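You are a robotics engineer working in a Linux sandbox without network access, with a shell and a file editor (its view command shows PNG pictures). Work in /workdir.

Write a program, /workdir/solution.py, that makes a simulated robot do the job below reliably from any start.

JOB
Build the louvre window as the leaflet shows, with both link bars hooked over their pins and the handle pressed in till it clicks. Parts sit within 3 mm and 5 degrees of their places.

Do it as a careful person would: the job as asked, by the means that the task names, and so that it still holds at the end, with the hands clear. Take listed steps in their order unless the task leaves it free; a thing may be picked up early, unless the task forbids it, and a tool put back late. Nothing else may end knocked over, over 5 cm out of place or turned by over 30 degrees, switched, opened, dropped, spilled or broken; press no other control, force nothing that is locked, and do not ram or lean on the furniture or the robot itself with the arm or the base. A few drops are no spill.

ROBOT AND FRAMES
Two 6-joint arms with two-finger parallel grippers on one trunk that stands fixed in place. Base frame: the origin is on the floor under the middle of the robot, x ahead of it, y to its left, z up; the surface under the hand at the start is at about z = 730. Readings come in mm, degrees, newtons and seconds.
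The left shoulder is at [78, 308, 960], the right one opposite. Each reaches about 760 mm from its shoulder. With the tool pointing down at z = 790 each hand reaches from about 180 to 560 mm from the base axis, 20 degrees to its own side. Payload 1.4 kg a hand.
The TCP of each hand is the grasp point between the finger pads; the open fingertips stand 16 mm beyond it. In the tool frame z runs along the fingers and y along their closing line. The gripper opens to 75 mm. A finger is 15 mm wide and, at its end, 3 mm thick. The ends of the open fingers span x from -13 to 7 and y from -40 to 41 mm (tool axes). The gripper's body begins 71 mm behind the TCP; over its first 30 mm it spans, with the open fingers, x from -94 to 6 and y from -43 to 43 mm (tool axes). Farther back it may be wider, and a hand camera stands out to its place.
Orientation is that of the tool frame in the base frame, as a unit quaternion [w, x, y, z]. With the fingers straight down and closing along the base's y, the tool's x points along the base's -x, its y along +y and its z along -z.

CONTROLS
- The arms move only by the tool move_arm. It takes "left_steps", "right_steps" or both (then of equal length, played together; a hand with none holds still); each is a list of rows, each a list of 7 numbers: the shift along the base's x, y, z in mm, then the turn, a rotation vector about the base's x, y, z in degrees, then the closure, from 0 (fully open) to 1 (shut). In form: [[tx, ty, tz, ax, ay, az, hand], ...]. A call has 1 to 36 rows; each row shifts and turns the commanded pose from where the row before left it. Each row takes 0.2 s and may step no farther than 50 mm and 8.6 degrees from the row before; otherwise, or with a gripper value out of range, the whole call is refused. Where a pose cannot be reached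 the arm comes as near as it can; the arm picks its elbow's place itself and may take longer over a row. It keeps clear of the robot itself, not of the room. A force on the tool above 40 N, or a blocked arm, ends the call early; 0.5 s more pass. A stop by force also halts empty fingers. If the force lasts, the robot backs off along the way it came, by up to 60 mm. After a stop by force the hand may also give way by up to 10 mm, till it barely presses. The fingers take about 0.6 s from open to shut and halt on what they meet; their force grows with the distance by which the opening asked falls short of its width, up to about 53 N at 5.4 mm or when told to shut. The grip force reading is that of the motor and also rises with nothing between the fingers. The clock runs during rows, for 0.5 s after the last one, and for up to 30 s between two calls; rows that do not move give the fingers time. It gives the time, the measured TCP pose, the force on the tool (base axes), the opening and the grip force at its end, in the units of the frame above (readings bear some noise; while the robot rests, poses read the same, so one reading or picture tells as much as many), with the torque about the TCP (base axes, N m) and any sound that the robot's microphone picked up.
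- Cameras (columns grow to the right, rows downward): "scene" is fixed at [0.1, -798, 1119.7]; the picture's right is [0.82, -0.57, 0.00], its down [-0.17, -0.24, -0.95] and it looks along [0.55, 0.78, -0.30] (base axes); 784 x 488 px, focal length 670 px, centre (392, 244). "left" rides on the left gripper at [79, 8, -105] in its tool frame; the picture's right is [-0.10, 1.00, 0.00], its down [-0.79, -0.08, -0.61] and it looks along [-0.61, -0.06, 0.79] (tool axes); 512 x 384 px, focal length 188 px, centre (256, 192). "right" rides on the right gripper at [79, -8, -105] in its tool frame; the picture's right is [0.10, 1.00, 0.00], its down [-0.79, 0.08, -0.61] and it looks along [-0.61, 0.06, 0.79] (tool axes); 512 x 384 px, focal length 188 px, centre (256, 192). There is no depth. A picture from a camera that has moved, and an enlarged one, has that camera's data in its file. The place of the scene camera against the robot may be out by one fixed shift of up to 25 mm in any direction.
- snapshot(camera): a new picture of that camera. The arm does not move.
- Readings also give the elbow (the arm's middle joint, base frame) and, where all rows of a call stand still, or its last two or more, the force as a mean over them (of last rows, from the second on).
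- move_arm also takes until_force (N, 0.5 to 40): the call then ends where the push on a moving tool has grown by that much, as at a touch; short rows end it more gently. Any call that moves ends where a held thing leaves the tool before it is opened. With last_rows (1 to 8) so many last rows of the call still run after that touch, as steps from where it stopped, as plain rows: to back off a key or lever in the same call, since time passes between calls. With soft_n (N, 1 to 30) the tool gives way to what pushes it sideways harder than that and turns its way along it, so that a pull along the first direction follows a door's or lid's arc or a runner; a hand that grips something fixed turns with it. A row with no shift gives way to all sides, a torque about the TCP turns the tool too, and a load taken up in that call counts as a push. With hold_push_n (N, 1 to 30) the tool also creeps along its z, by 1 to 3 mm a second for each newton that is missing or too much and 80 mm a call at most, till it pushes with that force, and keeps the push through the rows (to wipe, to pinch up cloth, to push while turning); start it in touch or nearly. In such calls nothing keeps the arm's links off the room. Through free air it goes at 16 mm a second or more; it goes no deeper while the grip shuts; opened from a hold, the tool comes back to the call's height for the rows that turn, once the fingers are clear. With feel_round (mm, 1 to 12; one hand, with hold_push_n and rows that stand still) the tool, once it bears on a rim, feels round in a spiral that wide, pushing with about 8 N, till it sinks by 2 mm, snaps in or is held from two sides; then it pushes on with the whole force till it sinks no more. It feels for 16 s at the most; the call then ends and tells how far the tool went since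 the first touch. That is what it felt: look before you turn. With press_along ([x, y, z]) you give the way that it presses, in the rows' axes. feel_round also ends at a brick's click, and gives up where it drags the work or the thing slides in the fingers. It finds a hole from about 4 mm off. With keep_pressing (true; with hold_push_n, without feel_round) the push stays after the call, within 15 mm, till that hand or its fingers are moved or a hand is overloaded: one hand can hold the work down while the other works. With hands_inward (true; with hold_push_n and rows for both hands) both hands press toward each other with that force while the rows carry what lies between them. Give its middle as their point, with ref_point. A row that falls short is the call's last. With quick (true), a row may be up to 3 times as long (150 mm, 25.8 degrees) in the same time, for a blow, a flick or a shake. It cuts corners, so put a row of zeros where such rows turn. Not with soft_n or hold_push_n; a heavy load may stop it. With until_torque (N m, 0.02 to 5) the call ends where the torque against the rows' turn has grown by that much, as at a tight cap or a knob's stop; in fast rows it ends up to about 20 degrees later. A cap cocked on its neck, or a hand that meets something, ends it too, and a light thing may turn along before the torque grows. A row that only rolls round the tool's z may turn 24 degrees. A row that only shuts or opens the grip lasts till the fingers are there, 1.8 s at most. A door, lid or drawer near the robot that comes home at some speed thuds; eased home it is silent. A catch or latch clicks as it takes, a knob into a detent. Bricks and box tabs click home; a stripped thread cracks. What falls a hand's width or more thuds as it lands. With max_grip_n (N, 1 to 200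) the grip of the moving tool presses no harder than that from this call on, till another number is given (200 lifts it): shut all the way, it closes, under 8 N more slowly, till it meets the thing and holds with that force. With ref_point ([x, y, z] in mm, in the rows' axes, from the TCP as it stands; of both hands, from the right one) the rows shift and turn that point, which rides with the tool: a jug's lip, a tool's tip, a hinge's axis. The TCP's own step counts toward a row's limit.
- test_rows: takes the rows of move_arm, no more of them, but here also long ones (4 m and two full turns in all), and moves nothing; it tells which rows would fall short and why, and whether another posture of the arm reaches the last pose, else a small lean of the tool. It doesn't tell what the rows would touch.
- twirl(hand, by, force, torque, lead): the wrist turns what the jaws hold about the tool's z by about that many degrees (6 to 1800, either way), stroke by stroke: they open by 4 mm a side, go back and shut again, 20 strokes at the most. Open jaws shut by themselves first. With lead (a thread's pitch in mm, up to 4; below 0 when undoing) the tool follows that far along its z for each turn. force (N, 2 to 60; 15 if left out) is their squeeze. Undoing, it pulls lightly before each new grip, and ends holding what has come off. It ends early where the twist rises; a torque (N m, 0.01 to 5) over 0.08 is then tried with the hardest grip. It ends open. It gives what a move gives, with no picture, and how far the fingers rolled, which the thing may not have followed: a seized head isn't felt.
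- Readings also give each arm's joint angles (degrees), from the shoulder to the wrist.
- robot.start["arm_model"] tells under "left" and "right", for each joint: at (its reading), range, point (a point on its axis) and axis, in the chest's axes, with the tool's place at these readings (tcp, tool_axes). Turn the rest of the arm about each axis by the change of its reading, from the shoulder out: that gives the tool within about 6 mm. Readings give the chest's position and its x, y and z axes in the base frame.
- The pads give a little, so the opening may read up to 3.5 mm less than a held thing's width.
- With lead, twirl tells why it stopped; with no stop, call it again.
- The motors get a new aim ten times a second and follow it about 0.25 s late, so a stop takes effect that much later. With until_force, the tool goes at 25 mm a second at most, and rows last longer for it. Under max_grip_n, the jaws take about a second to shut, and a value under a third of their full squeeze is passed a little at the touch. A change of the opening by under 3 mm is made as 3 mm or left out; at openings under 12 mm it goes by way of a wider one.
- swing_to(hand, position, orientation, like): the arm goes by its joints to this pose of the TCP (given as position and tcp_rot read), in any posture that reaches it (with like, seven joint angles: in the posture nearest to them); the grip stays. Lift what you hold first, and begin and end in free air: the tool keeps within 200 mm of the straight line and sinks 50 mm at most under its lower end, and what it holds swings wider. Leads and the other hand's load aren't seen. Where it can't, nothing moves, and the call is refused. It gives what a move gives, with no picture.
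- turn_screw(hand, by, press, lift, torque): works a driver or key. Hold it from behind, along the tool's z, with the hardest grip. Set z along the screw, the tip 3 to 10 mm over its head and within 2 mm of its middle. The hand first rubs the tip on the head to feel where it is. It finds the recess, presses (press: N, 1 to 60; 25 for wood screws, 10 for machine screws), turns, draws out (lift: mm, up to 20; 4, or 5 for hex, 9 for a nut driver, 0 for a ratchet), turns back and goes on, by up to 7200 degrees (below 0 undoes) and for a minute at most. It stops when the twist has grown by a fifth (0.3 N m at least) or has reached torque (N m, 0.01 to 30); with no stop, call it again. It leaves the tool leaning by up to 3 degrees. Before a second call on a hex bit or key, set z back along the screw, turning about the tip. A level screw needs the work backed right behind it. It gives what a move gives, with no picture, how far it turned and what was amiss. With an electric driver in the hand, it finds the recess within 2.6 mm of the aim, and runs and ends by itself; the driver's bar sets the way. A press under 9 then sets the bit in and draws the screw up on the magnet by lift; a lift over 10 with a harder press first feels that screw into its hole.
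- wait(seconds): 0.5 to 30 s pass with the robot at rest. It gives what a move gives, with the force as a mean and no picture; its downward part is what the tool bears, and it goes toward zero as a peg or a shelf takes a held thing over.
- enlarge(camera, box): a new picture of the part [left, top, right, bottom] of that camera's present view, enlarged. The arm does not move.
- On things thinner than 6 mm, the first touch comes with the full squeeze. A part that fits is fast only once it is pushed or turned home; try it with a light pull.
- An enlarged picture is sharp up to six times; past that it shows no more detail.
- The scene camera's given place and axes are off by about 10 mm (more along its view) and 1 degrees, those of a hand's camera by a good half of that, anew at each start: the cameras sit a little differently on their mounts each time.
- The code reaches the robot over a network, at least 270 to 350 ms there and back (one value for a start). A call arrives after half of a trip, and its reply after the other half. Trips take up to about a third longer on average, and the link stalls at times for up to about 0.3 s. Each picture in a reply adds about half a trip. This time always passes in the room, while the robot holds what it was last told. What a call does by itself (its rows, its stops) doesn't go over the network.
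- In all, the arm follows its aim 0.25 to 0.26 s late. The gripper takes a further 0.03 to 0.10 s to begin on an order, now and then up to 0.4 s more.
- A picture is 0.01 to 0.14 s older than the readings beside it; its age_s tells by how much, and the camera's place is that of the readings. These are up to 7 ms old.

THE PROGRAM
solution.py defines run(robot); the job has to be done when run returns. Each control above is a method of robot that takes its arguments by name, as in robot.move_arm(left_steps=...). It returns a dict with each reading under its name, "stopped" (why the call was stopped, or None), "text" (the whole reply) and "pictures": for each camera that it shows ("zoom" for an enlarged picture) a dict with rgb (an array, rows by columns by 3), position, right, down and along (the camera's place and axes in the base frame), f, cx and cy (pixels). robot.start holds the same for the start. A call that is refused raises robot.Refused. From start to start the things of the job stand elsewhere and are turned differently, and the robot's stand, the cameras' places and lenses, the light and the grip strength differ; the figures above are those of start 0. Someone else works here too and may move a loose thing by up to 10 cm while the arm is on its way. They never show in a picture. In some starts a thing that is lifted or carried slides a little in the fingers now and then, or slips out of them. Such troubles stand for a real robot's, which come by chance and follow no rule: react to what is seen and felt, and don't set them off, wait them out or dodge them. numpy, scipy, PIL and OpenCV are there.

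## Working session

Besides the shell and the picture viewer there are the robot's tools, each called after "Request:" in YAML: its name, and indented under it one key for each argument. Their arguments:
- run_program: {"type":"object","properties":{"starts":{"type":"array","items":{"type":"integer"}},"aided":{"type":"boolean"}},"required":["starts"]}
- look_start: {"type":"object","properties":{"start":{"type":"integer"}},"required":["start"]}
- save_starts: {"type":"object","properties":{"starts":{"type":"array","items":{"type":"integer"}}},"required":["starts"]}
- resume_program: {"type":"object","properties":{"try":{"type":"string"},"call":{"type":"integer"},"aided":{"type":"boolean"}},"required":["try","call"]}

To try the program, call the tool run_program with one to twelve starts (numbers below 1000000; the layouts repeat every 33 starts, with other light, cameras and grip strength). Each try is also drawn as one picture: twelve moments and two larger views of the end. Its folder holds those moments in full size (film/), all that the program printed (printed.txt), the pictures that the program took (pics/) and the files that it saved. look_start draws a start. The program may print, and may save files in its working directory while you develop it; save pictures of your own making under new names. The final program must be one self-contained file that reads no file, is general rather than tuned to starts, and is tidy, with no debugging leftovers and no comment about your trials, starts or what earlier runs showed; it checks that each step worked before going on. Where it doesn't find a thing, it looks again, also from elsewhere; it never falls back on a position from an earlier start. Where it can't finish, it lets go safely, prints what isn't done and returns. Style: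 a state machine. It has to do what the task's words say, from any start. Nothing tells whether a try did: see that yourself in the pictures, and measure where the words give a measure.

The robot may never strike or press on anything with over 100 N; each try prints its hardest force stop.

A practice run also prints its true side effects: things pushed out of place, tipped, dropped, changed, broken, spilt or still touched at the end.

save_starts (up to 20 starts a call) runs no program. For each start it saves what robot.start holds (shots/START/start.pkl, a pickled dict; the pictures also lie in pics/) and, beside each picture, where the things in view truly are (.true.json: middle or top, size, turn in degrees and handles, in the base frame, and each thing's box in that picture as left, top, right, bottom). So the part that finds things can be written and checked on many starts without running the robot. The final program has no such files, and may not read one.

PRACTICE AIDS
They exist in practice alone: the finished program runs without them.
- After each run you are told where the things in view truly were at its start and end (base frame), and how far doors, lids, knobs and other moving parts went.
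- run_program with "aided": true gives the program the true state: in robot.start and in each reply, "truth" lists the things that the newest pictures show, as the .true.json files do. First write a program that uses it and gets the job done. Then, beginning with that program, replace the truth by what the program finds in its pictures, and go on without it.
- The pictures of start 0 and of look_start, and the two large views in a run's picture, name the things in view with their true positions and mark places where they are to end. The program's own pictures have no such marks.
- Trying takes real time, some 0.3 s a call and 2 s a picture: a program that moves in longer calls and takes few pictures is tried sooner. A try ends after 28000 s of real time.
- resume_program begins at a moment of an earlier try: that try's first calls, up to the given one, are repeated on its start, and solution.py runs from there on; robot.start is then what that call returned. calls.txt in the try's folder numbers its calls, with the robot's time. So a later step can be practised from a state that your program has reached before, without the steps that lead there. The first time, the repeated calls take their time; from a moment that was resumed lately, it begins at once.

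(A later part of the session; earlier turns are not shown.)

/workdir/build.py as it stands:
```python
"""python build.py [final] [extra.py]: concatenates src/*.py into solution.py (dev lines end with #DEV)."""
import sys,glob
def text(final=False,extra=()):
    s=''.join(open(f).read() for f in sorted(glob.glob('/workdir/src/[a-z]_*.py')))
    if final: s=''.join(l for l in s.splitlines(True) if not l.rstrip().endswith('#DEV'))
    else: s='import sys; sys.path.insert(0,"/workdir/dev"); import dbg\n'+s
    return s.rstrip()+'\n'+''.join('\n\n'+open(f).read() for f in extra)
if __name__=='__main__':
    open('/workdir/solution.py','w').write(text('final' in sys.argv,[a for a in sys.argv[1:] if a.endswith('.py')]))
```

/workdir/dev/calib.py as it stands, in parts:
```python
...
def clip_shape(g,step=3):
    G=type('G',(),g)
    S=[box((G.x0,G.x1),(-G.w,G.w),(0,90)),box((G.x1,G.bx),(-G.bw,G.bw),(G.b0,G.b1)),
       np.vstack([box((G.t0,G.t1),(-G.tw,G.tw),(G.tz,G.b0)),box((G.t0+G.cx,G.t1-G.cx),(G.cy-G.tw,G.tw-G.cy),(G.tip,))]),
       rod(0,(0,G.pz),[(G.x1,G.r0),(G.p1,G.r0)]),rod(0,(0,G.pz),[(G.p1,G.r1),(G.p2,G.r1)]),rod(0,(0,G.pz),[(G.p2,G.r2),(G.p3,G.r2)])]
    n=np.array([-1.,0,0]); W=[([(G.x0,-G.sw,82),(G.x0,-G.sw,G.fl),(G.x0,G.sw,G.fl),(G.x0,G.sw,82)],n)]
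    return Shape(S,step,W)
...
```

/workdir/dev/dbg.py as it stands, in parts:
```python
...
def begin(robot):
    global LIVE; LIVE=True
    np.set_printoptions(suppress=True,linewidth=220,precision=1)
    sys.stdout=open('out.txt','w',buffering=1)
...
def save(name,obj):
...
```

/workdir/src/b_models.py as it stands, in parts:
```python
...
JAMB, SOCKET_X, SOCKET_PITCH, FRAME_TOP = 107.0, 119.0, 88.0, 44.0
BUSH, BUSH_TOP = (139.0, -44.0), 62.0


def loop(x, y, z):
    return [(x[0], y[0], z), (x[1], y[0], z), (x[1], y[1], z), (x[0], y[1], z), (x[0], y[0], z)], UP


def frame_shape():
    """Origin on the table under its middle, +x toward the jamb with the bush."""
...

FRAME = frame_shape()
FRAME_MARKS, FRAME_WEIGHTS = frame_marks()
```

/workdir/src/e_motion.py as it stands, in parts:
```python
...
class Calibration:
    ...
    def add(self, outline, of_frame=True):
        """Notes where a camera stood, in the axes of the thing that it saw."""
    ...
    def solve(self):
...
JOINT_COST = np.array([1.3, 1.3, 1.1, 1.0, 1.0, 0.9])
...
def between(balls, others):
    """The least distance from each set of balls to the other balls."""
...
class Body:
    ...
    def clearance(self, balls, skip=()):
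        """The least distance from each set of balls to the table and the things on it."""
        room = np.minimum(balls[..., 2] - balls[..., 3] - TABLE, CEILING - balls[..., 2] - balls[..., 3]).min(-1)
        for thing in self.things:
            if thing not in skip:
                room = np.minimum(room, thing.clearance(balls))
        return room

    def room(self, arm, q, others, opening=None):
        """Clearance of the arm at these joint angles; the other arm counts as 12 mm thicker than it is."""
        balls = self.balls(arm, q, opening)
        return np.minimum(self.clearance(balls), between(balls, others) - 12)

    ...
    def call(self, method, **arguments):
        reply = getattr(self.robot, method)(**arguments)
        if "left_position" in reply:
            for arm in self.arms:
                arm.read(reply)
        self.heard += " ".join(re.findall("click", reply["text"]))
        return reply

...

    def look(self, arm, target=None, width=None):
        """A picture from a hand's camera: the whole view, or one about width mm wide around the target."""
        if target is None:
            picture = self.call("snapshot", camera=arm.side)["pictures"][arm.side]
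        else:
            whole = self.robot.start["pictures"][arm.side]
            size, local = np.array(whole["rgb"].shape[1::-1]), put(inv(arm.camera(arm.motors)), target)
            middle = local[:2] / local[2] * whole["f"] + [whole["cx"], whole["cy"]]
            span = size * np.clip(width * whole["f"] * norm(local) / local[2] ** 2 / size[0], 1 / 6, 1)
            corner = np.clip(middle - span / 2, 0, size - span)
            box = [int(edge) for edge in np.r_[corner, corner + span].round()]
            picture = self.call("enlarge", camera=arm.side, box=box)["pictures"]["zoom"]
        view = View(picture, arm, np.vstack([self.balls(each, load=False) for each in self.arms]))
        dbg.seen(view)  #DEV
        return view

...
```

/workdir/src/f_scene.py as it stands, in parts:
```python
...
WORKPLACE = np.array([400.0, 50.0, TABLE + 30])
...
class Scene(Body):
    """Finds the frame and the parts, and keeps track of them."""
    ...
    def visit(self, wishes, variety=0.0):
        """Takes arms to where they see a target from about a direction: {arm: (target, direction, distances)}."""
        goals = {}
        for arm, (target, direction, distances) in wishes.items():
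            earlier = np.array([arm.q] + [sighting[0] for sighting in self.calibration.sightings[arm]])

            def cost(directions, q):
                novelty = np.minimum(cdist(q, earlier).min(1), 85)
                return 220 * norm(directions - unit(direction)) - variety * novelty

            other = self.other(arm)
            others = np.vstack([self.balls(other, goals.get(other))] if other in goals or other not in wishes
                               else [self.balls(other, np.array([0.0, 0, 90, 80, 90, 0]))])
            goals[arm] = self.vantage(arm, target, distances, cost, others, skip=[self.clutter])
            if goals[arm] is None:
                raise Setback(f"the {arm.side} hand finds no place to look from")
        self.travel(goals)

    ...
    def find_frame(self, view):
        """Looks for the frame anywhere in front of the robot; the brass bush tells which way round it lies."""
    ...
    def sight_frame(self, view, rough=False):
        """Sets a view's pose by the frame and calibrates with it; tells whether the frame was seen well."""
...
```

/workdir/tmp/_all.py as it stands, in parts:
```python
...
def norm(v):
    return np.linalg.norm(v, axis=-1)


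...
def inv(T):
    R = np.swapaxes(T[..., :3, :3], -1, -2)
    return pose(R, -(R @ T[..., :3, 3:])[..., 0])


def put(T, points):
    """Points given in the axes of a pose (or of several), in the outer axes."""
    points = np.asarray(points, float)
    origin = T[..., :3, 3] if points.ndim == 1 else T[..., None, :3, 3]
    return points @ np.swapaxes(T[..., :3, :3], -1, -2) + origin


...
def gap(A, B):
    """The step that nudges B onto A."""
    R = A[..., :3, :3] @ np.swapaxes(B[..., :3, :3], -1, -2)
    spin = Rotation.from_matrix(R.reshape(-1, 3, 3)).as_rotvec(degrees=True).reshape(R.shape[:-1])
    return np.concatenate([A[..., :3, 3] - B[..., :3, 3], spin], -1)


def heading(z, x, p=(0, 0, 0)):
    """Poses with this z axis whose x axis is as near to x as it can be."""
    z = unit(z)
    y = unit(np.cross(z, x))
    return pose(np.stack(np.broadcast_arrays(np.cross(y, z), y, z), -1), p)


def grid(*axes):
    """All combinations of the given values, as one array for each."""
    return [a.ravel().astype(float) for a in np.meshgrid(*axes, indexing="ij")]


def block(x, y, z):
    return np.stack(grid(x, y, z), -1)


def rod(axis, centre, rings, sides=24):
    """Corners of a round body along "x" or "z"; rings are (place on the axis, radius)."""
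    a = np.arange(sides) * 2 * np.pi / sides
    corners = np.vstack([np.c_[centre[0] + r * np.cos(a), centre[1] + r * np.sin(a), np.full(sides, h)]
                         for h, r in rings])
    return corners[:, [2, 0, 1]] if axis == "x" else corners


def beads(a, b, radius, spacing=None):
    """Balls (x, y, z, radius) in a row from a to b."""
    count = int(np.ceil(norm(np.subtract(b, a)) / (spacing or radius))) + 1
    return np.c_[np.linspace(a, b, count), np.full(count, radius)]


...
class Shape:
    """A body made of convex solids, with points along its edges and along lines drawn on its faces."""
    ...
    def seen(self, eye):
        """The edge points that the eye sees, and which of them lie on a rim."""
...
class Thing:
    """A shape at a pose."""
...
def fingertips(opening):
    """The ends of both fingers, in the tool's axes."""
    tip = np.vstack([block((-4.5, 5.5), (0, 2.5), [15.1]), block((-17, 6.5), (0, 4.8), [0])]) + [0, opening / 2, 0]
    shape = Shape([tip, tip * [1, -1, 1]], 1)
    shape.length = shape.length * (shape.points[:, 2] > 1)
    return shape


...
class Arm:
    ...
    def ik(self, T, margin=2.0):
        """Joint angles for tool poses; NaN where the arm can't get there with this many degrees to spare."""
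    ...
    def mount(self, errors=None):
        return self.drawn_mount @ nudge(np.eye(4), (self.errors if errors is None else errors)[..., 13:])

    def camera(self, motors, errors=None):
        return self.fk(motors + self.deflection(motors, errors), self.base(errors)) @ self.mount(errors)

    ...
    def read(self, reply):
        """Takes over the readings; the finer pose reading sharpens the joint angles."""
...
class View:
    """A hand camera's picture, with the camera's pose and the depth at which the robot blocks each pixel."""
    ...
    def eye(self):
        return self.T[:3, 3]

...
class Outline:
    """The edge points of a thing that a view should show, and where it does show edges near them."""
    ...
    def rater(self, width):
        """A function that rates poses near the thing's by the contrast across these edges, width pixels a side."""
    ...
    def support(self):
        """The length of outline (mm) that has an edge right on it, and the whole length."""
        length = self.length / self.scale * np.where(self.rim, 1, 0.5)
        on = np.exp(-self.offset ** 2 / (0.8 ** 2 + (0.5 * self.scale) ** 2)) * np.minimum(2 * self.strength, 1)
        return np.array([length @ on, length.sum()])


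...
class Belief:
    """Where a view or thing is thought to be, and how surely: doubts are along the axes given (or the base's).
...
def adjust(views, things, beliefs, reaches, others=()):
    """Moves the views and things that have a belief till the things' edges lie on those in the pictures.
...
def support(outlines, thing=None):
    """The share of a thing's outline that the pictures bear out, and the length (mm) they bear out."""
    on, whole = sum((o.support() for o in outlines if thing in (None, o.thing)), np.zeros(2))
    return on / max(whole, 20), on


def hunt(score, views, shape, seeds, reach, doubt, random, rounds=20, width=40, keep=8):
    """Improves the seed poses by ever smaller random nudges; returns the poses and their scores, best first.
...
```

View /workdir/tmp/s1.png

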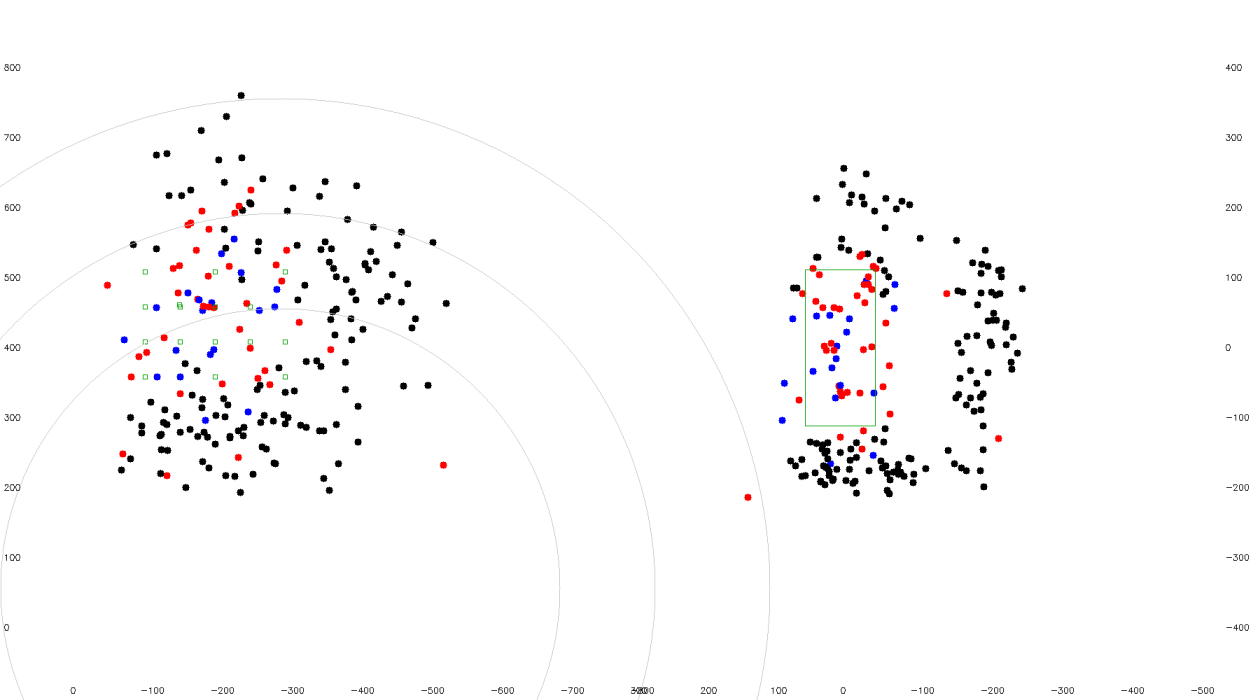

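```bash
cd /workdir && python - <<'EOF'
s=open('src/b_models.py').read()
s=s.replace('''FRAME = frame_shape()
''','''def clip_shape():
    """Origin at the foot, z up the channel, +x toward the tongue and the pin."""
    solids = [block((-16.5, 2.5), (s * 3, s * 6), (3.5, 84)) for s in (-1, 1)]
    solids += [np.vstack([block((-16.5, 2.5), (s * 3, s * 6), [84]), block((-16.5, 2.5), (s * 5.5, s * 6), [90])])
               for s in (-1, 1)]
    solids += [block((-0.5, 2.5), (-3, 3), (3.5, 90)), block((-16.5, 2.5), (-6, 6), (0, 3.5)),
               block((2.5, 16), (-8, 8), (40, 50)),
               np.vstack([block((8, 16), (-8, 8), (18, 40)), block((10, 14), (-6, 6), [14])]),
               *(rod("x", (0, PIN_Z), [(a, r), (b, r)], 16) for a, b, r in ((2.5, 5, 5), (5, 11.5, 3), (11.5, 14, 5)))]
    boxes = [block((-16.5, 2.5), (-6, 6), (0, 90)), block((2.5, 16), (-8, 8), (14, 50)),
             block((2.5, 14), (-5, 5), (71, 81))]
    balls = [beads((x, 0, 5), (x, 0, 85), 6.3) for x in (-11, -3)] + [beads((9, 0, 20), (9, 0, 43), 8.5), (9, 0, 76, 6)]
    return Shape(solids, 3, boxes=boxes, balls=np.vstack(balls))


def slat_shape():
    """Origin in the middle of the lower edge, x along it."""
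    x, z = grid(np.linspace(-101, 101, 25), np.linspace(4, 96, 12))
    return Shape([block((-105.5, 105.5), (-2.5, 2.5), (0, 100))], 6, balls=np.c_[x, 0 * x, z, 0 * x + 4])


def bar_shape():
    """Origin in the middle of the notched edge, x along it."""
    stops = np.array([-111.2, -SOCKET_PITCH, 0, SOCKET_PITCH, 111.2])
    teeth = [np.vstack([block((a + 3.2, b - 3.2), (-2, 2), (4.5, NOTCH_TOP)), block((a + 6, b - 6), (-2, 2), [0])])
             for a, b in zip(stops[:-1], stops[1:])]
    balls = np.vstack([beads((-105, 0, z), (105, 0, z), 3.5, 7) for z in (3.5, 12, 20.5)])
    return Shape([block((-108, 108), (-2, 2), (NOTCH_TOP, 24)), *teeth], 4,
                 boxes=[block((-108, 108), (-2, 2), (0, 24))], balls=balls)


def handle_shape():
    """Origin at the end of the shank, z toward the grip."""
    solids = [rod("z", (0, 0), rings) for rings in ([(0, 4), (35, 4)], [(35, 4.5), (41, 8), (70, 8.8), (79, 6)])]
    return Shape(solids, 3, balls=np.vstack([beads((0, 0, 4), (0, 0, 36), 4.2), beads((0, 0, 44), (0, 0, 71), 9)]))


def tray_shape():
    """Origin on the table, x toward the boss that holds the handle."""
    spots = list(itertools.product((-90, -30, 30), (-32, 32)))
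    pockets = [block((x - 11.5, x + 11.5), (y - 14, y + 14), (6, 18)) for x, y in spots]
    return Shape([block((-108, 115), (-50, 50), (0, 6)), *pockets, rod("z", BOSS, [(6, 12), (22, 12)])], 5,
                 [loop((x - 6.5, x + 6.5), (y - 9.5, y + 9.5), 18) for x, y in spots])


CLIP, SLAT, BAR, HANDLE, TRAY = clip_shape(), slat_shape(), bar_shape(), handle_shape(), tray_shape()
FRAME = frame_shape()
''').replace('''BUSH, BUSH_TOP = (139.0, -44.0), 62.0
''','''BUSH, BUSH_TOP = (139.0, -44.0), 62.0
PIN_Z, NOTCH_TOP, BOSS = 76.0, 17.0, (92.0, 0.0)
''')
open('src/b_models.py','w').write(s)

s=open('src/e_motion.py').read()
i=s.index('    def look(self')
s=s[:i]+'''    def look(self, arm, points=None, margin=12.0):
        """A picture from a hand's camera: its whole view, or the part that holds the points, with a margin (mm)."""
        if points is None:
            picture = self.call("snapshot", camera=arm.side)["pictures"][arm.side]
        else:
            whole = self.robot.start["pictures"][arm.side]
            size, local = np.array(whole["rgb"].shape[1::-1]), put(inv(arm.camera(arm.motors)), points)
            depth = np.maximum(local[:, 2:], 30)
            pixels, rim = local[:, :2] / depth * whole["f"] + [whole["cx"], whole["cy"]], margin * whole["f"] / depth
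            low, high = np.clip([(pixels - rim).min(0), (pixels + rim).max(0)], 0, size)
            span = size * np.clip(((high - low) / size).max(), 1 / 6, 1)
            corner = np.clip((low + high - span) / 2, 0, size - span)
            box = [int(edge) for edge in np.r_[corner, corner + span].round()]
            picture = self.call("enlarge", camera=arm.side, box=box)["pictures"]["zoom"]
        view = View(picture, arm, np.vstack([self.balls(each, load=False) for each in self.arms]))
        dbg.seen(view)  #DEV
        return view

    def vantage(self, arm, points, distances, cost, others, skip=()):
        """Joint angles from which the arm's camera has a free sight of the points, or None.

        cost(directions, q) rates the directions from the points to the camera; a degree of travel counts 1.
        """
        count, target = 16000, points.mean(0)
        rise = np.arcsin(self.random.uniform(0.45, 1, count))
        azimuth, roll = self.random.uniform(-np.pi, np.pi, (2, count))
        directions = np.c_[np.cos(rise) * np.cos(azimuth), np.cos(rise) * np.sin(azimuth), np.sin(rise)]
        eyes = target + directions * self.random.uniform(*distances, (count, 1))
        rays = np.c_[self.random.uniform(-0.4, 0.4, count), self.random.uniform(-0.55, -0.25, count), np.ones(count)]
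        cameras = heading(-directions, np.c_[np.cos(roll), np.sin(roll), 0 * roll], eyes) @ inv(heading(rays, [1, 0, 0]))
        q = arm.ik(cameras @ inv(arm.mount()), margin=5)
        directions, eyes, cameras, q = (each[np.isfinite(q[:, 0])] for each in (directions, eyes, cameras, q))
        local = put(inv(cameras), points)
        u, v = np.abs(local[..., 0] / local[..., 2]), local[..., 1] / local[..., 2]
        lost = np.maximum(np.maximum(u - 1.25, -0.95 - v), v + 0.1 - 0.3 * np.maximum(u - 0.35, 0))
        costs = norm((q - arm.q) * JOINT_COST) + cost(directions, q) + 1500 * np.clip(lost, 0, 0.3).mean(1)
        for batch in np.array_split(np.argsort(costs)[:600], 15):
            for k in batch[self.room(arm, q[batch], others) > 20] if len(batch) else ():
                sight = beads(target + 45 * directions[k], eyes[k], 4, 8)
                if self.clearance(sight, skip) > 0 and between(sight, others) > 15:
                    return q[k]
        return None
'''
open('src/e_motion.py','w').write(s)

s=open('src/f_scene.py').read()
s=s.replace('''"""Takes arms to where they see a target from about a direction: {arm: (target, direction, distances)}."""''','''"""Takes arms to where they see points from about a direction: {arm: (points, direction, distances)}."""''')
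s=s.replace("for arm, (target, direction, distances) in wishes","for arm, (points, direction, distances) in wishes").replace("self.vantage(arm, target, distances","self.vantage(arm, points, distances")
s+='''
    def sight_fingers(self, arm):
        """Finds how the camera sits on the hand from a picture of the open fingers."""
        tips = Thing(fingertips(arm.opening), np.eye(4))
        view = self.look(arm, put(arm.tool, np.vstack(tips.shape.solids)))
        view.T, view.blocked[:] = arm.mount(), 9999
        rate = Outline(view, tips).rater(1.5)
        poses, _ = hunt(rate, [view], tips.shape, np.array([tips.T] * 10), 2.5, [3, 3, 4, 0.4, 0.4, 0.4], self.random)
        view.T = inv(poses[0]) @ view.T
        outlines = adjust([view], [tips], [Belief(view, [2, 2, 2, 0.3, 0.3, 0.3])], (1, 1, 0.7, 0.7))
        dbg.log("fingers", arm.side, support(outlines), gap(view.T, arm.mount()))  #DEV
        if support(outlines)[0] > 0.7:
            self.calibration.add(outlines[0], of_frame=False)
            self.calibration.solve()
'''
open('src/f_scene.py','w').write(s)
EOF
cat > probe2.py <<'EOF'
def run(robot):
    dbg.G=globals(); dbg.begin(robot); S=Scene(robot); L,R=S.arms; truth={}
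    def note(r):
        for t in r.get('truth',[]): truth[t['name'],tuple(t['centre'])]=t
    note(robot.start); call=S.call
    def call2(m,**k): r=call(m,**k); note(r); return r
    S.call=call2
    try:
        P=WORKPLACE+block((-170,170),(-200,200),[0])
        S.visit({R:(P,(-.1,-.45,.87),(380,460)),L:(P,(-.1,.45,.87),(380,460))})
        V={a:S.look(a) for a in(R,L)}
        for a in (R,L,R,L):
            V[a].T=V[a].T_read; T=S.find_frame(V[a])
            if T is not None: break
        S.frame=S.calibration.frame=Thing(FRAME,T); S.things.append(S.frame)
        for a in V: V[a].T=V[a].T_read; S.sight_frame(V[a],True)
        P=put(S.frame.T,block((-140,140),(-140,140),[44]))
        for k,(dr,dl) in enumerate((((.1,-.65,.75),(.1,.65,.75)),((-.45,-.3,.85),(-.35,.6,.7)),((0,-.2,1),(0,.2,1)))):
            S.visit({R:(P,dr,(300,400)),L:(P,dl,(300,400))},2.0)
            for a in V: v=S.look(a); S.sight_frame(v,True) or S.sight_frame(v,True)
            if k==0:
                for a in V: S.sight_fingers(a)
        dbg.log(S.calibration.chi,L.errors,R.errors,gap(S.frame.T,np.eye(4)),[t for t in truth.values() if 'frame' in t['name']])
        near,far,left=block((160,480),(-550,-40),[745]),block((440,780),(-520,-60),[745]),block((260,620),(110,470),[800])
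        for k,(p,d) in enumerate(((near,(0,.4,.9)),(near,(-.15,-.55,.8)),(near,(.2,0,1)),(far,(-.1,.35,.9)),(far,(-.1,-.55,.8)),(far,(-.55,0,.8)))):
            w={R:(p,d,(330,420))}
            if k<3: w[L]=(left,((-.1,-.35,.9),(-.1,.55,.8),(-.45,.1,.9))[k],(300,400))
            S.visit(w)
            for a in w: v=S.look(a,w[a][0]); v.tag=a.side
    finally:
        del S.call; dbg.save('data.pkl',(S,dbg.VIEWS,list(truth.values())))
EOF
cat dev/mock.py; cat tmp/t3.py; python build.py probe2.py
```

```text
"""Kinematic stand-in for the robot: checks calls, returns the start's pictures."""
import pickle,numpy as np,copy
from scipy.spatial.transform import Rotation
class Mock:
    class Refused(Exception): pass
    def __init__(s,G,k):
        s.G=G; s.start=pickle.load(open(f'/workdir/shots/{k}/start.pkl','rb')); s.A={d:G['Arm'](d,s.start) for d in('left','right')}
        s.T={d:s.A[d].tool for d in s.A}; s.w={d:75. for d in s.A}; s.t=0; s.n=0
    def reply(s,**k):
        r=dict(stopped=None,text='',time=s.t,**k); s.n+=1
        for d,a in s.A.items():
            T=s.T[d]; q=a.ik(T,-99); r[d+'_position']=T[:3,3].round(1); r[d+'_tcp_rot']=np.roll(Rotation.from_matrix(T[:3,:3]).as_quat(),1).round(3)
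            r[d+'_joint angles']=np.insert(q,2,0).round(1); r[d+'_width']=s.w[d]; r[d+'_contact_force']=[0,0,0]
        return r
    def move_arm(s,**k):
        for d in s.A:
            rows=k.get(d+'_steps')
            if rows:
                assert len(rows)<=36; n=len(rows)
                for r in rows:
                    assert np.linalg.norm(r[:3])<=50 and np.linalg.norm(r[3:6])<=8.6 and 0<=r[6]<=1,r
                    s.T[d]=s.G['nudge'](s.T[d],r[:6]); s.w[d]=75*(1-r[6])
        s.t+=n*.2+.9; return s.reply()
    def snapshot(s,camera): s.t+=.6; return s.reply(pictures={camera:s.start['pictures'][camera]})
    def enlarge(s,camera,box): s.t+=.6; return dict(text='',stopped=None,pictures={'zoom':s.start['pictures'][camera]})
import sys,pickle,time; sys.path.insert(0,'dev')
from S import *; from mock import Mock
for k in range(0,33,2):
    m=Mock(globals(),k); S=Scene(m); L,R=S.arms; t=time.time()
    S.visit({R:(WORKPLACE,(-.2,-.45,.87),(330,380)),L:(WORKPLACE,(-.2,.45,.87),(330,380))})
    c=np.array([np.random.uniform(315,479),np.random.uniform(-70,164),761]); o=[]
    for dr,dl in (((.1,-.75,.65),(.1,.75,.65)),((-.55,-.3,.75),(-.3,.8,.6)),((0,-.3,1),(-.2,.9,.5)),((0,-.9,.5),(0,.2,1))):
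        S.visit({R:(c,dr,(270,360)),L:(c,dl,(270,360))},2.0); o.append(R.q.round().astype(int).tolist())
    print(k,'%.1f'%(time.time()-t),'sim %.0f'%m.t,m.n,o)
```

Request:
run_program:
  starts: [36,37,38,39]
  aided: true

```text
start 36: the program ran to its end; ended at 50 s after 29 calls; force stops 0; side effects: none; picture: runs/015_start36/film.png
truly, at the start (base frame, mm): louvre frame middle [418.0, 104.0, 761.0], turned -83.0 degrees; glass slat middle [462.0, 400.0, 786.0], turned 0.0 degrees; glass slat middle [462.0, 345.0, 786.0], turned 0.0 degrees; glass slat middle [462.0, 290.0, 786.0], turned 0.0 degrees; slat clip middle [550.0, -324.0, 738.0], turned 72.0 degrees; slat clip middle [484.0, -403.0, 738.0], turned 160.0 degrees; slat clip middle [543.0, -180.0, 752.0], turned -154.0 degrees; slat clip middle [278.0, -128.0, 738.0], turned -48.0 degrees; slat clip middle [640.0, -220.0, 738.0], turned -151.0 degrees; slat clip middle [559.0, -234.0, 761.0], turned 175.0 degrees; link bar middle [462.0, -247.0, 748.0], turned -90.0 degrees; link bar middle [462.0, -287.0, 748.0], turned -90.0 degrees; louvre handle middle [557.0, -156.0, 776.0], turned 90.0 degrees; blue mailer left front ear middle [275.0, -513.0, 731.0], turned to -0.0 degrees (shut 90.0, open 0.0); blue mailer left wall top middle [357.0, -475.0, 731.0], turned to 0.0 degrees (shut 90.0, open 0.0); blue mailer left inner wall middle [357.0, -445.0, 731.0], turned to 0.0 degrees (shut 90.0, open 0.0)
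truly, at the end (base frame, mm): louvre frame middle [418.0, 104.0, 761.0], turned -83.0 degrees; glass slat middle [462.0, 400.0, 786.0], turned 0.0 degrees; glass slat middle [462.0, 345.0, 786.0], turned 0.0 degrees; glass slat middle [462.0, 290.0, 786.0], turned 0.0 degrees; slat clip middle [550.0, -324.0, 738.0], turned 72.0 degrees; slat clip middle [484.0, -403.0, 738.0], turned 160.0 degrees; slat clip middle [543.0, -180.0, 752.0], turned -154.0 degrees; slat clip middle [278.0, -128.0, 738.0], turned -48.0 degrees; slat clip middle [640.0, -220.0, 738.0], turned -151.0 degrees; slat clip middle [559.0, -234.0, 761.0], turned 175.0 degrees; link bar middle [462.0, -247.0, 748.0], turned -90.0 degrees; link bar middle [462.0, -287.0, 748.0], turned -90.0 degrees; louvre handle middle [557.0, -156.0, 776.0], turned 90.0 degrees; blue mailer left inner wall middle [357.0, -445.0, 731.0], turned to 0.0 degrees (shut 90.0, open 0.0); blue mailer left wall top middle [357.0, -475.0, 731.0], turned to 0.0 degrees (shut 90.0, open 0.0); blue mailer left back ear middle [440.0, -513.0, 731.0], turned to 0.0 degrees (shut 90.0, open 0.0)
truly, parts that move: blue mailer left front ear turns from 90 (shut) to 0 (open) degrees: -0 at the start, -0 to -0 on the way, -0 at the end; blue mailer left wall top turns from 90 (shut) to 0 (open) degrees: 0 at the start, 0 to 0 on the way, 0 at the end; blue mailer left inner wall turns from 90 (shut) to 0 (open) degrees: 0 at the start, 0 to 0 on the way, 0 at the end; blue mailer left outer wall turns from 90 (shut) to 0 (open) degrees: -0 at the start, -0 to -0 on the way, -0 at the end; blue mailer left back ear turns from 90 (shut) to 0 (open) degrees: 0 at the start, 0 to 0 on the way, 0 at the end

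start 37: the program crashed; ended at 39 s after 18 calls; force stops 0; side effects: none; picture: runs/015_start37/film.png
truly, at the start (base frame, mm): louvre frame middle [350.0, 145.0, 761.0], turned -92.0 degrees; glass slat middle [362.0, 450.0, 786.0], turned 0.0 degrees; glass slat middle [362.0, 395.0, 786.0], turned 0.0 degrees; glass slat middle [362.0, 340.0, 786.0], turned 0.0 degrees; slat clip middle [204.0, -165.0, 738.0], turned -167.0 degrees; slat clip middle [229.0, -73.0, 738.0], turned 159.0 degrees; slat clip middle [482.0, -154.0, 743.0], turned 111.0 degrees; slat clip middle [221.0, -138.0, 749.0], turned -59.0 degrees; slat clip middle [295.0, -307.0, 738.0], turned -121.0 degrees; slat clip middle [362.0, -87.0, 744.0], turned 1.0 degrees; link bar middle [362.0, -197.0, 748.0], turned -90.0 degrees; link bar middle [362.0, -237.0, 748.0], turned -90.0 degrees; louvre handle middle [454.0, -107.0, 776.0], turned 90.0 degrees; blue mailer left inner wall middle [257.0, -395.0, 731.0], turned to 0.0 degrees (shut 90.0, open 0.0); louvre leaflet middle [621.0, 125.0, 863.0], turned -90.0 degrees; blue mailer left wall top middle [257.0, -426.0, 731.0], turned to 0.0 degrees (shut 90.0, open 0.0)
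truly, at the end (base frame, mm): louvre frame middle [350.0, 145.0, 761.0], turned -92.0 degrees; glass slat middle [362.0, 450.0, 786.0], turned 0.0 degrees; glass slat middle [362.0, 395.0, 786.0], turned 0.0 degrees; glass slat middle [362.0, 340.0, 786.0], turned 0.0 degrees; slat clip middle [204.0, -165.0, 738.0], turned -167.0 degrees; slat clip middle [229.0, -73.0, 738.0], turned 159.0 degrees; slat clip middle [482.0, -154.0, 743.0], turned 111.0 degrees; slat clip middle [221.0, -138.0, 749.0], turned -59.0 degrees; slat clip middle [295.0, -307.0, 738.0], turned -121.0 degrees; slat clip middle [362.0, -87.0, 744.0], turned 1.0 degrees; link bar middle [362.0, -197.0, 748.0], turned -90.0 degrees; link bar middle [362.0, -237.0, 748.0], turned -90.0 degrees; louvre handle middle [454.0, -107.0, 776.0], turned 90.0 degrees; louvre leaflet middle [621.0, 125.0, 863.0], turned -90.0 degrees; blue mailer left inner wall middle [257.0, -395.0, 731.0], turned to 0.0 degrees (shut 90.0, open 0.0); blue mailer left wall top middle [257.0, -426.0, 731.0], turned to 0.0 degrees (shut 90.0, open 0.0)
truly, parts that move: blue mailer left inner wall turns from 90 (shut) to 0 (open) degrees: 0 at the start, 0 to 0 on the way, 0 at the end; blue mailer left wall top turns from 90 (shut) to 0 (open) degrees: 0 at the start, 0 to 0 on the way, 0 at the end
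Traceback (most recent call last):
  File "solution.py", line 1168, in run
    S.visit(w)
    ~~~~~~~^^^
  File "solution.py", line 1062, in visit
    self.travel(goals)
    ~~~~~~~~~~~^^^^^^^
  File "solution.py", line 952, in travel
    raise Setback("an arm does not get where it should")
<run_path>.Setback: an arm does not get where it should

start 38: the program ran to its end; ended at 55 s after 29 calls; force stops 0; side effects: none; picture: runs/015_start38/film.png
truly, at the start (base frame, mm): louvre frame middle [464.0, 49.0, 761.0], turned -85.0 degrees; glass slat middle [512.0, 350.0, 786.0], turned 0.0 degrees; glass slat middle [512.0, 295.0, 786.0], turned 0.0 degrees; glass slat middle [512.0, 240.0, 786.0], turned 0.0 degrees; slat clip middle [635.0, -409.0, 738.0], turned 95.0 degrees; slat clip middle [539.0, -216.0, 781.0], turned -27.0 degrees; slat clip middle [583.0, -171.0, 744.0], turned 154.0 degrees; slat clip middle [764.0, -244.0, 738.0], turned -109.0 degrees; slat clip middle [381.0, -164.0, 740.0], turned 150.0 degrees; slat clip middle [307.0, -277.0, 738.0], turned -35.0 degrees; link bar middle [512.0, -297.0, 748.0], turned -90.0 degrees; link bar middle [512.0, -337.0, 748.0], turned -90.0 degrees; louvre handle middle [604.0, -207.0, 776.0], turned 90.0 degrees; blue mailer left front ear middle [325.0, -563.0, 731.0], turned to -0.0 degrees (shut 90.0, open 0.0); blue mailer left outer wall middle [407.0, -556.0, 731.0], turned to -0.0 degrees (shut 90.0, open 0.0); blue mailer left wall top middle [407.0, -525.0, 731.0], turned to 0.0 degrees (shut 90.0, open 0.0)
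truly, at the end (base frame, mm): louvre frame middle [464.0, 49.0, 761.0], turned -85.0 degrees; glass slat middle [512.0, 350.0, 786.0], turned 0.0 degrees; glass slat middle [512.0, 295.0, 786.0], turned 0.0 degrees; glass slat middle [512.0, 240.0, 786.0], turned 0.0 degrees; slat clip middle [635.0, -409.0, 738.0], turned 95.0 degrees; slat clip middle [539.0, -216.0, 781.0], turned -27.0 degrees; slat clip middle [583.0, -171.0, 744.0], turned 154.0 degrees; slat clip middle [764.0, -244.0, 738.0], turned -109.0 degrees; slat clip middle [381.0, -164.0, 740.0], turned 150.0 degrees; slat clip middle [307.0, -277.0, 738.0], turned -35.0 degrees; link bar middle [512.0, -297.0, 748.0], turned -90.0 degrees; link bar middle [512.0, -337.0, 748.0], turned -90.0 degrees; louvre handle middle [604.0, -207.0, 776.0], turned 90.0 degrees; blue mailer left inner wall middle [407.0, -495.0, 731.0], turned to 0.0 degrees (shut 90.0, open 0.0); blue mailer left wall top middle [407.0, -525.0, 731.0], turned to 0.0 degrees (shut 90.0, open 0.0); blue mailer left outer wall middle [407.0, -556.0, 731.0], turned to -0.0 degrees (shut 90.0, open 0.0)
truly, parts that move: blue mailer left front ear turns from 90 (shut) to 0 (open) degrees: -0 at the start, -0 to -0 on the way, -0 at the end; blue mailer left outer wall turns from 90 (shut) to 0 (open) degrees: -0 at the start, -0 to -0 on the way, -0 at the end; blue mailer left wall top turns from 90 (shut) to 0 (open) degrees: 0 at the start, 0 to 0 on the way, 0 at the end; blue mailer left inner wall turns from 90 (shut) to 0 (open) degrees: 0 at the start, 0 to 0 on the way, 0 at the end

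start 39: the program ran to its end; ended at 61 s after 29 calls; force stops 0; side effects: none; picture: runs/015_start39/film.png
truly, at the start (base frame, mm): louvre frame middle [422.0, 39.0, 761.0], turned -87.0 degrees; glass slat middle [462.0, 350.0, 786.0], turned 0.0 degrees; glass slat middle [462.0, 295.0, 786.0], turned 0.0 degrees; glass slat middle [462.0, 240.0, 786.0], turned 0.0 degrees; slat clip middle [306.0, -152.0, 738.0], turned -106.0 degrees; slat clip middle [319.0, -411.0, 738.0], turned 55.0 degrees; slat clip middle [467.0, -252.0, 751.0], turned 60.0 degrees; slat clip middle [394.0, -200.0, 781.0], turned -14.0 degrees; slat clip middle [470.0, -444.0, 738.0], turned 55.0 degrees; slat clip middle [305.0, -221.0, 738.0], turned 35.0 degrees; link bar middle [462.0, -297.0, 748.0], turned -90.0 degrees; link bar middle [462.0, -337.0, 748.0], turned -90.0 degrees; louvre handle middle [554.0, -207.0, 776.0], turned 90.0 degrees; blue mailer left front ear middle [274.0, -563.0, 731.0], turned to -0.0 degrees (shut 90.0, open 0.0); blue mailer left inner wall middle [357.0, -495.0, 731.0], turned to 0.0 degrees (shut 90.0, open 0.0); blue mailer left wall top middle [357.0, -526.0, 731.0], turned to 0.0 degrees (shut 90.0, open 0.0)
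truly, at the end (base frame, mm): louvre frame middle [422.0, 39.0, 761.0], turned -87.0 degrees; glass slat middle [462.0, 350.0, 786.0], turned 0.0 degrees; glass slat middle [462.0, 295.0, 786.0], turned 0.0 degrees; glass slat middle [462.0, 240.0, 786.0], turned 0.0 degrees; slat clip middle [306.0, -152.0, 738.0], turned -106.0 degrees; slat clip middle [319.0, -411.0, 738.0], turned 55.0 degrees; slat clip middle [467.0, -252.0, 751.0], turned 60.0 degrees; slat clip middle [394.0, -200.0, 781.0], turned -14.0 degrees; slat clip middle [470.0, -444.0, 738.0], turned 55.0 degrees; slat clip middle [305.0, -221.0, 738.0], turned 35.0 degrees; link bar middle [462.0, -297.0, 748.0], turned -90.0 degrees; link bar middle [462.0, -337.0, 748.0], turned -90.0 degrees; louvre handle middle [554.0, -207.0, 776.0], turned 90.0 degrees; blue mailer left inner wall middle [357.0, -495.0, 731.0], turned to 0.0 degrees (shut 90.0, open 0.0); blue mailer left wall top middle [357.0, -526.0, 731.0], turned to 0.0 degrees (shut 90.0, open 0.0); blue mailer left back ear middle [440.0, -563.0, 731.0], turned to 0.0 degrees (shut 90.0, open 0.0)
truly, parts that move: blue mailer left front ear turns from 90 (shut) to 0 (open) degrees: -0 at the start, -0 to -0 on the way, -0 at the end; blue mailer left inner wall turns from 90 (shut) to 0 (open) degrees: 0 at the start, 0 to 0 on the way, 0 at the end; blue mailer left wall top turns from 90 (shut) to 0 (open) degrees: 0 at the start, 0 to 0 on the way, 0 at the end; blue mailer left back ear turns from 90 (shut) to 0 (open) degrees: 0 at the start, 0 to 0 on the way, 0 at the end
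```

```bash
cd /workdir && tail -n 14 runs/015_start37/out.txt | cut -c1-200; for s in 36 38 39; do grep -E "sight|fingers|frame" runs/015_start$s/out.txt | cut -c1-150; done; tail -n 3 runs/015_start37/calls.txt | cut -c1-600
```

```text
[  87] sight left 7 0.74 2107 [-0.3  0.1  2.4  0.1 -1.1 -0.1]
[  96]    move left 14 to [223.  298.5 983.2] err [-0.4  0.5 -2. ] dq [-0.1  0.4  0.2 -0.1 -0.  -0.4] F [-1.4 -1.6 -1.7] w 75.0 
[ 100]    move right 7 to [ 231.8  158.5 1020.5] err [-0.2 -0.  -2.3] dq [ 0.2  0.5 -0.1  0.2  0.6  0.4] F [-0.8 -3.4 -2.1] w 75.0 
[ 103] match [933]
[ 103] sight right 8 0.80 2492 [-1.3 -0.6  0.   0.2 -0.1  0.1]
[ 109] match [866]
[ 109] sight left 9 0.74 2082 [-0.8 -2.4  1.8  0.2  0.2 -0.2]
[ 109] [ 0.3  7.  17.4  3.   5.2  3.8  0.4  1.6  5.2  0.2  1.5  1.5] [ 0.5 -0.1 -0.1 -0.6  2.5 -1.4  0.  -0.1 -5.2 -0.5 -1.7 -0.1 -0.2  0.1 -3.8 -4.3  0.1  0.1  0.2] [-0.5  0.6  0.2  2.9 -2.1  0.8  0.
[ 113]    move right 10 to [ 284.6 -168.3  962.7] err [ -2.8 205.5  34. ] dq [ 13.6  17.1 -33.2  -5.4  -3.6  -2.9] F [0.2 3.2 0.6] w 75.0 
[ 113]    move left 5 to [229.2 290.4 970.3] err [-2.8  2.   6.3] dq [ 1.4  7.8 -6.3  5.8  3.6  4.9] F [0.6 1.4 0.1] w 75.0 
[ 116]    move right 7 to [ 284.6 -168.3  962.7] err [  5.8 153.5  24.7] dq [ 10.3  12.5 -24.5  -4.1  -2.7  -2.3] F [-0.8 -0.3  0.3] w 75.0 
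[ 116]    move left 3 to [229.2 290.4 970.3] err [-2.7  2.   6.2] dq [ 1.4  7.8 -6.3  5.8  3.6  4.9] F [-0.1  0.6  0.4] w 75.0 
[ 119]    move right 6 to [ 284.6 -168.3  962.7] err [  9.6 107.   18.1] dq [  7.    8.7 -17.5  -2.5  -2.2  -1.7] F [-0.8 -0.6 -0.3] w 75.0 
[ 119]    move left 3 to [229.2 290.4 970.3] err [-2.7  2.   6.2] dq [ 1.4  7.8 -6.3  5.8  3.6  4.9] F [0.3 0.8 0.8] w 75.0 
[  16] frame 0.733580584371019 1955.7577196226723 [np.float32(0.12883857), np.float32(2.1427624)] [410.4 108.  730. ]
[  17] sight right 0 0.75 1996 [-3.4  3.7 -0.5 -0.8 -1.   0.3]
[  17] sight left 1 0.74 2128 [ 6.3  2.7 -7.2  0.   4.1  1.1]
[  31] sight right 2 0.78 2147 [-3.3  3.  -0.7 -0.5 -0.1  0. ]
[  35] sight left 3 0.76 2283 [-0.4  2.2 -2.2 -0.   0.8  0.6]
[  38] fingers right (np.float64(0.8516651351028169), np.float64(72.31124449793656)) [-2.8  0.7  2.7 -0.  -0.4  0.3]
[  42] fingers left (np.float64(0.8645801247861689), np.float64(71.76627095927469)) [-4.9  1.1 -3.4  0.7  0.2  0.3]
[  55] sight right 6 0.74 2207 [-0.6  0.1 -1.4 -0.9  0.1  0.3]
[  59] sight left 7 0.74 2071 [-0.3 -1.2  0.   0.  -0.3 -0. ]
[  73] sight right 8 0.80 2298 [-0.7  1.  -0.1  0.4 -0.   0.3]
[  78] sight left 9 0.75 2201 [ 2.1  0.2 -0.6  0.3  0.3  0.2]
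[  78] [1.3 5.4 8.  0.5 3.3 3.6 0.2 4.2 1.1 1.4 1.1 4.4] [ 0.1  0.2  0.6  2.3  2.   1.7  0.6  0.  10.8 -1.6 -0.4 -0.2 -0.5 -3.6  8.4  4.8 -0.2 -0.  -0
[  16] frame 0.7344296265955039 2078.969768487729 [np.float32(0.066098735), np.float32(1.5708138)] [461.   43.1 730. ]
[  17] sight right 0 0.74 2127 [-15.9   4.3  -0.5  -0.6  -1.6  -1.3]
[  18] sight left 1 0.76 2226 [  3.  -17.9   7.    0.1   1.4  -0.4]
[  32] sight right 2 0.81 2270 [-0.3  0.  -0.1  0.1 -0.3  0.1]
[  36] sight left 3 0.84 2456 [ 3.9  1.8 -2.6  0.7  0.6  1.1]
[  40] fingers right (np.float64(0.8745420207103385), np.float64(74.31174211465026)) [-1.6  1.7  2.9 -0.3 -0.7 -0.3]
[  43] fingers left (np.float64(0.9005033544934512), np.float64(76.22625542200453)) [ 3.6 -0.3 -3.9 -0.3 -1.  -0.4]
[  62] sight right 6 0.74 1895 [-0.6  1.2 -5.2  0.2 -1.3 -0.5]
[  66] sight left 7 0.83 2219 [-1.6 -0.6 -0.1  0.5 -0.1  0.2]
[  80] sight right 8 0.84 2581 [-0.4  1.3  0.3  0.2 -0.1  0.2]
[  84] sight left 9 0.83 2498 [-0.4  1.9 -2.7 -0.   0.3  0.2]
[  84] [1.2 8.9 2.6 3.  1.2 3.9 0.2 3.  2.  1.4 4.9 2.2] [-0.1 -0.1  0.5  2.1  1.8 -0.6  0.5 -0.3  9.  -3.7 -3.1  0.  -0.5 -2.9 -1.4 -8.9  0.4 -0.1  0
[  19] frame 0.7832845259067448 2199.454814175904 [np.float32(0.46943948), np.float32(1.9492342)] [424.   53.7 730. ]
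[  21] frame 0.7629218492949462 2248.2566605315233 [np.float32(0.062038537), np.float32(1.945362)] [437.9  39.5 730. ]
[  21] sight right 0 0.78 2230 [32.8 -5.4  0.2 -2.9  0.7  2.4]
[  22] sight left 1 0.77 2265 [ 8.4 -9.6 -6.6  1.3  1.3 -3.1]
[  43] sight right 2 0.75 2067 [ 1.8 -0.8  0.1  0.1 -0.3 -0.1]
[  47] sight left 3 0.83 2257 [-0.1  0.7  0.3 -0.2  0.9  0.1]
[  51] fingers right (np.float64(0.8082577564734865), np.float64(68.33347412404589)) [-1.6 -1.6  0.8  0.3 -0.2 -0.5]
[  55] fingers left (np.float64(0.8898273496643766), np.float64(74.8916333150865)) [-2.5  0.5  0.2 -0.2 -0.1  0.3]
[  67] sight right 6 0.81 2383 [ 1.6  0.1  0.9 -1.4  0.8  0.6]
[  72] sight left 7 0.83 2245 [ 1.2 -0.9  1.  -0.2 -0.2 -0.1]
[  84] sight right 8 0.77 2204 [-0.5  3.1 -0.4 -0.3  0.2  0.4]
[  89] sight left 9 0.81 2302 [ 2.9  0.3 -0.3  0.2  0.7  0.1]
[  89] [0.7 8.2 4.1 1.4 1.2 2.8 1.3 2.6 2.  0.6 2.  4.8] [ 0.3 -0.3  0.2  1.8  1.7 -0.9  0.4 -0.5  6.1 -1.8 -1.4 -0.   0.1  2.3  0.8  3.6 -0.5  0.   0
16 36.5 s move_arm
17 37.9 s move_arm
18 39.2 s move_arm
```

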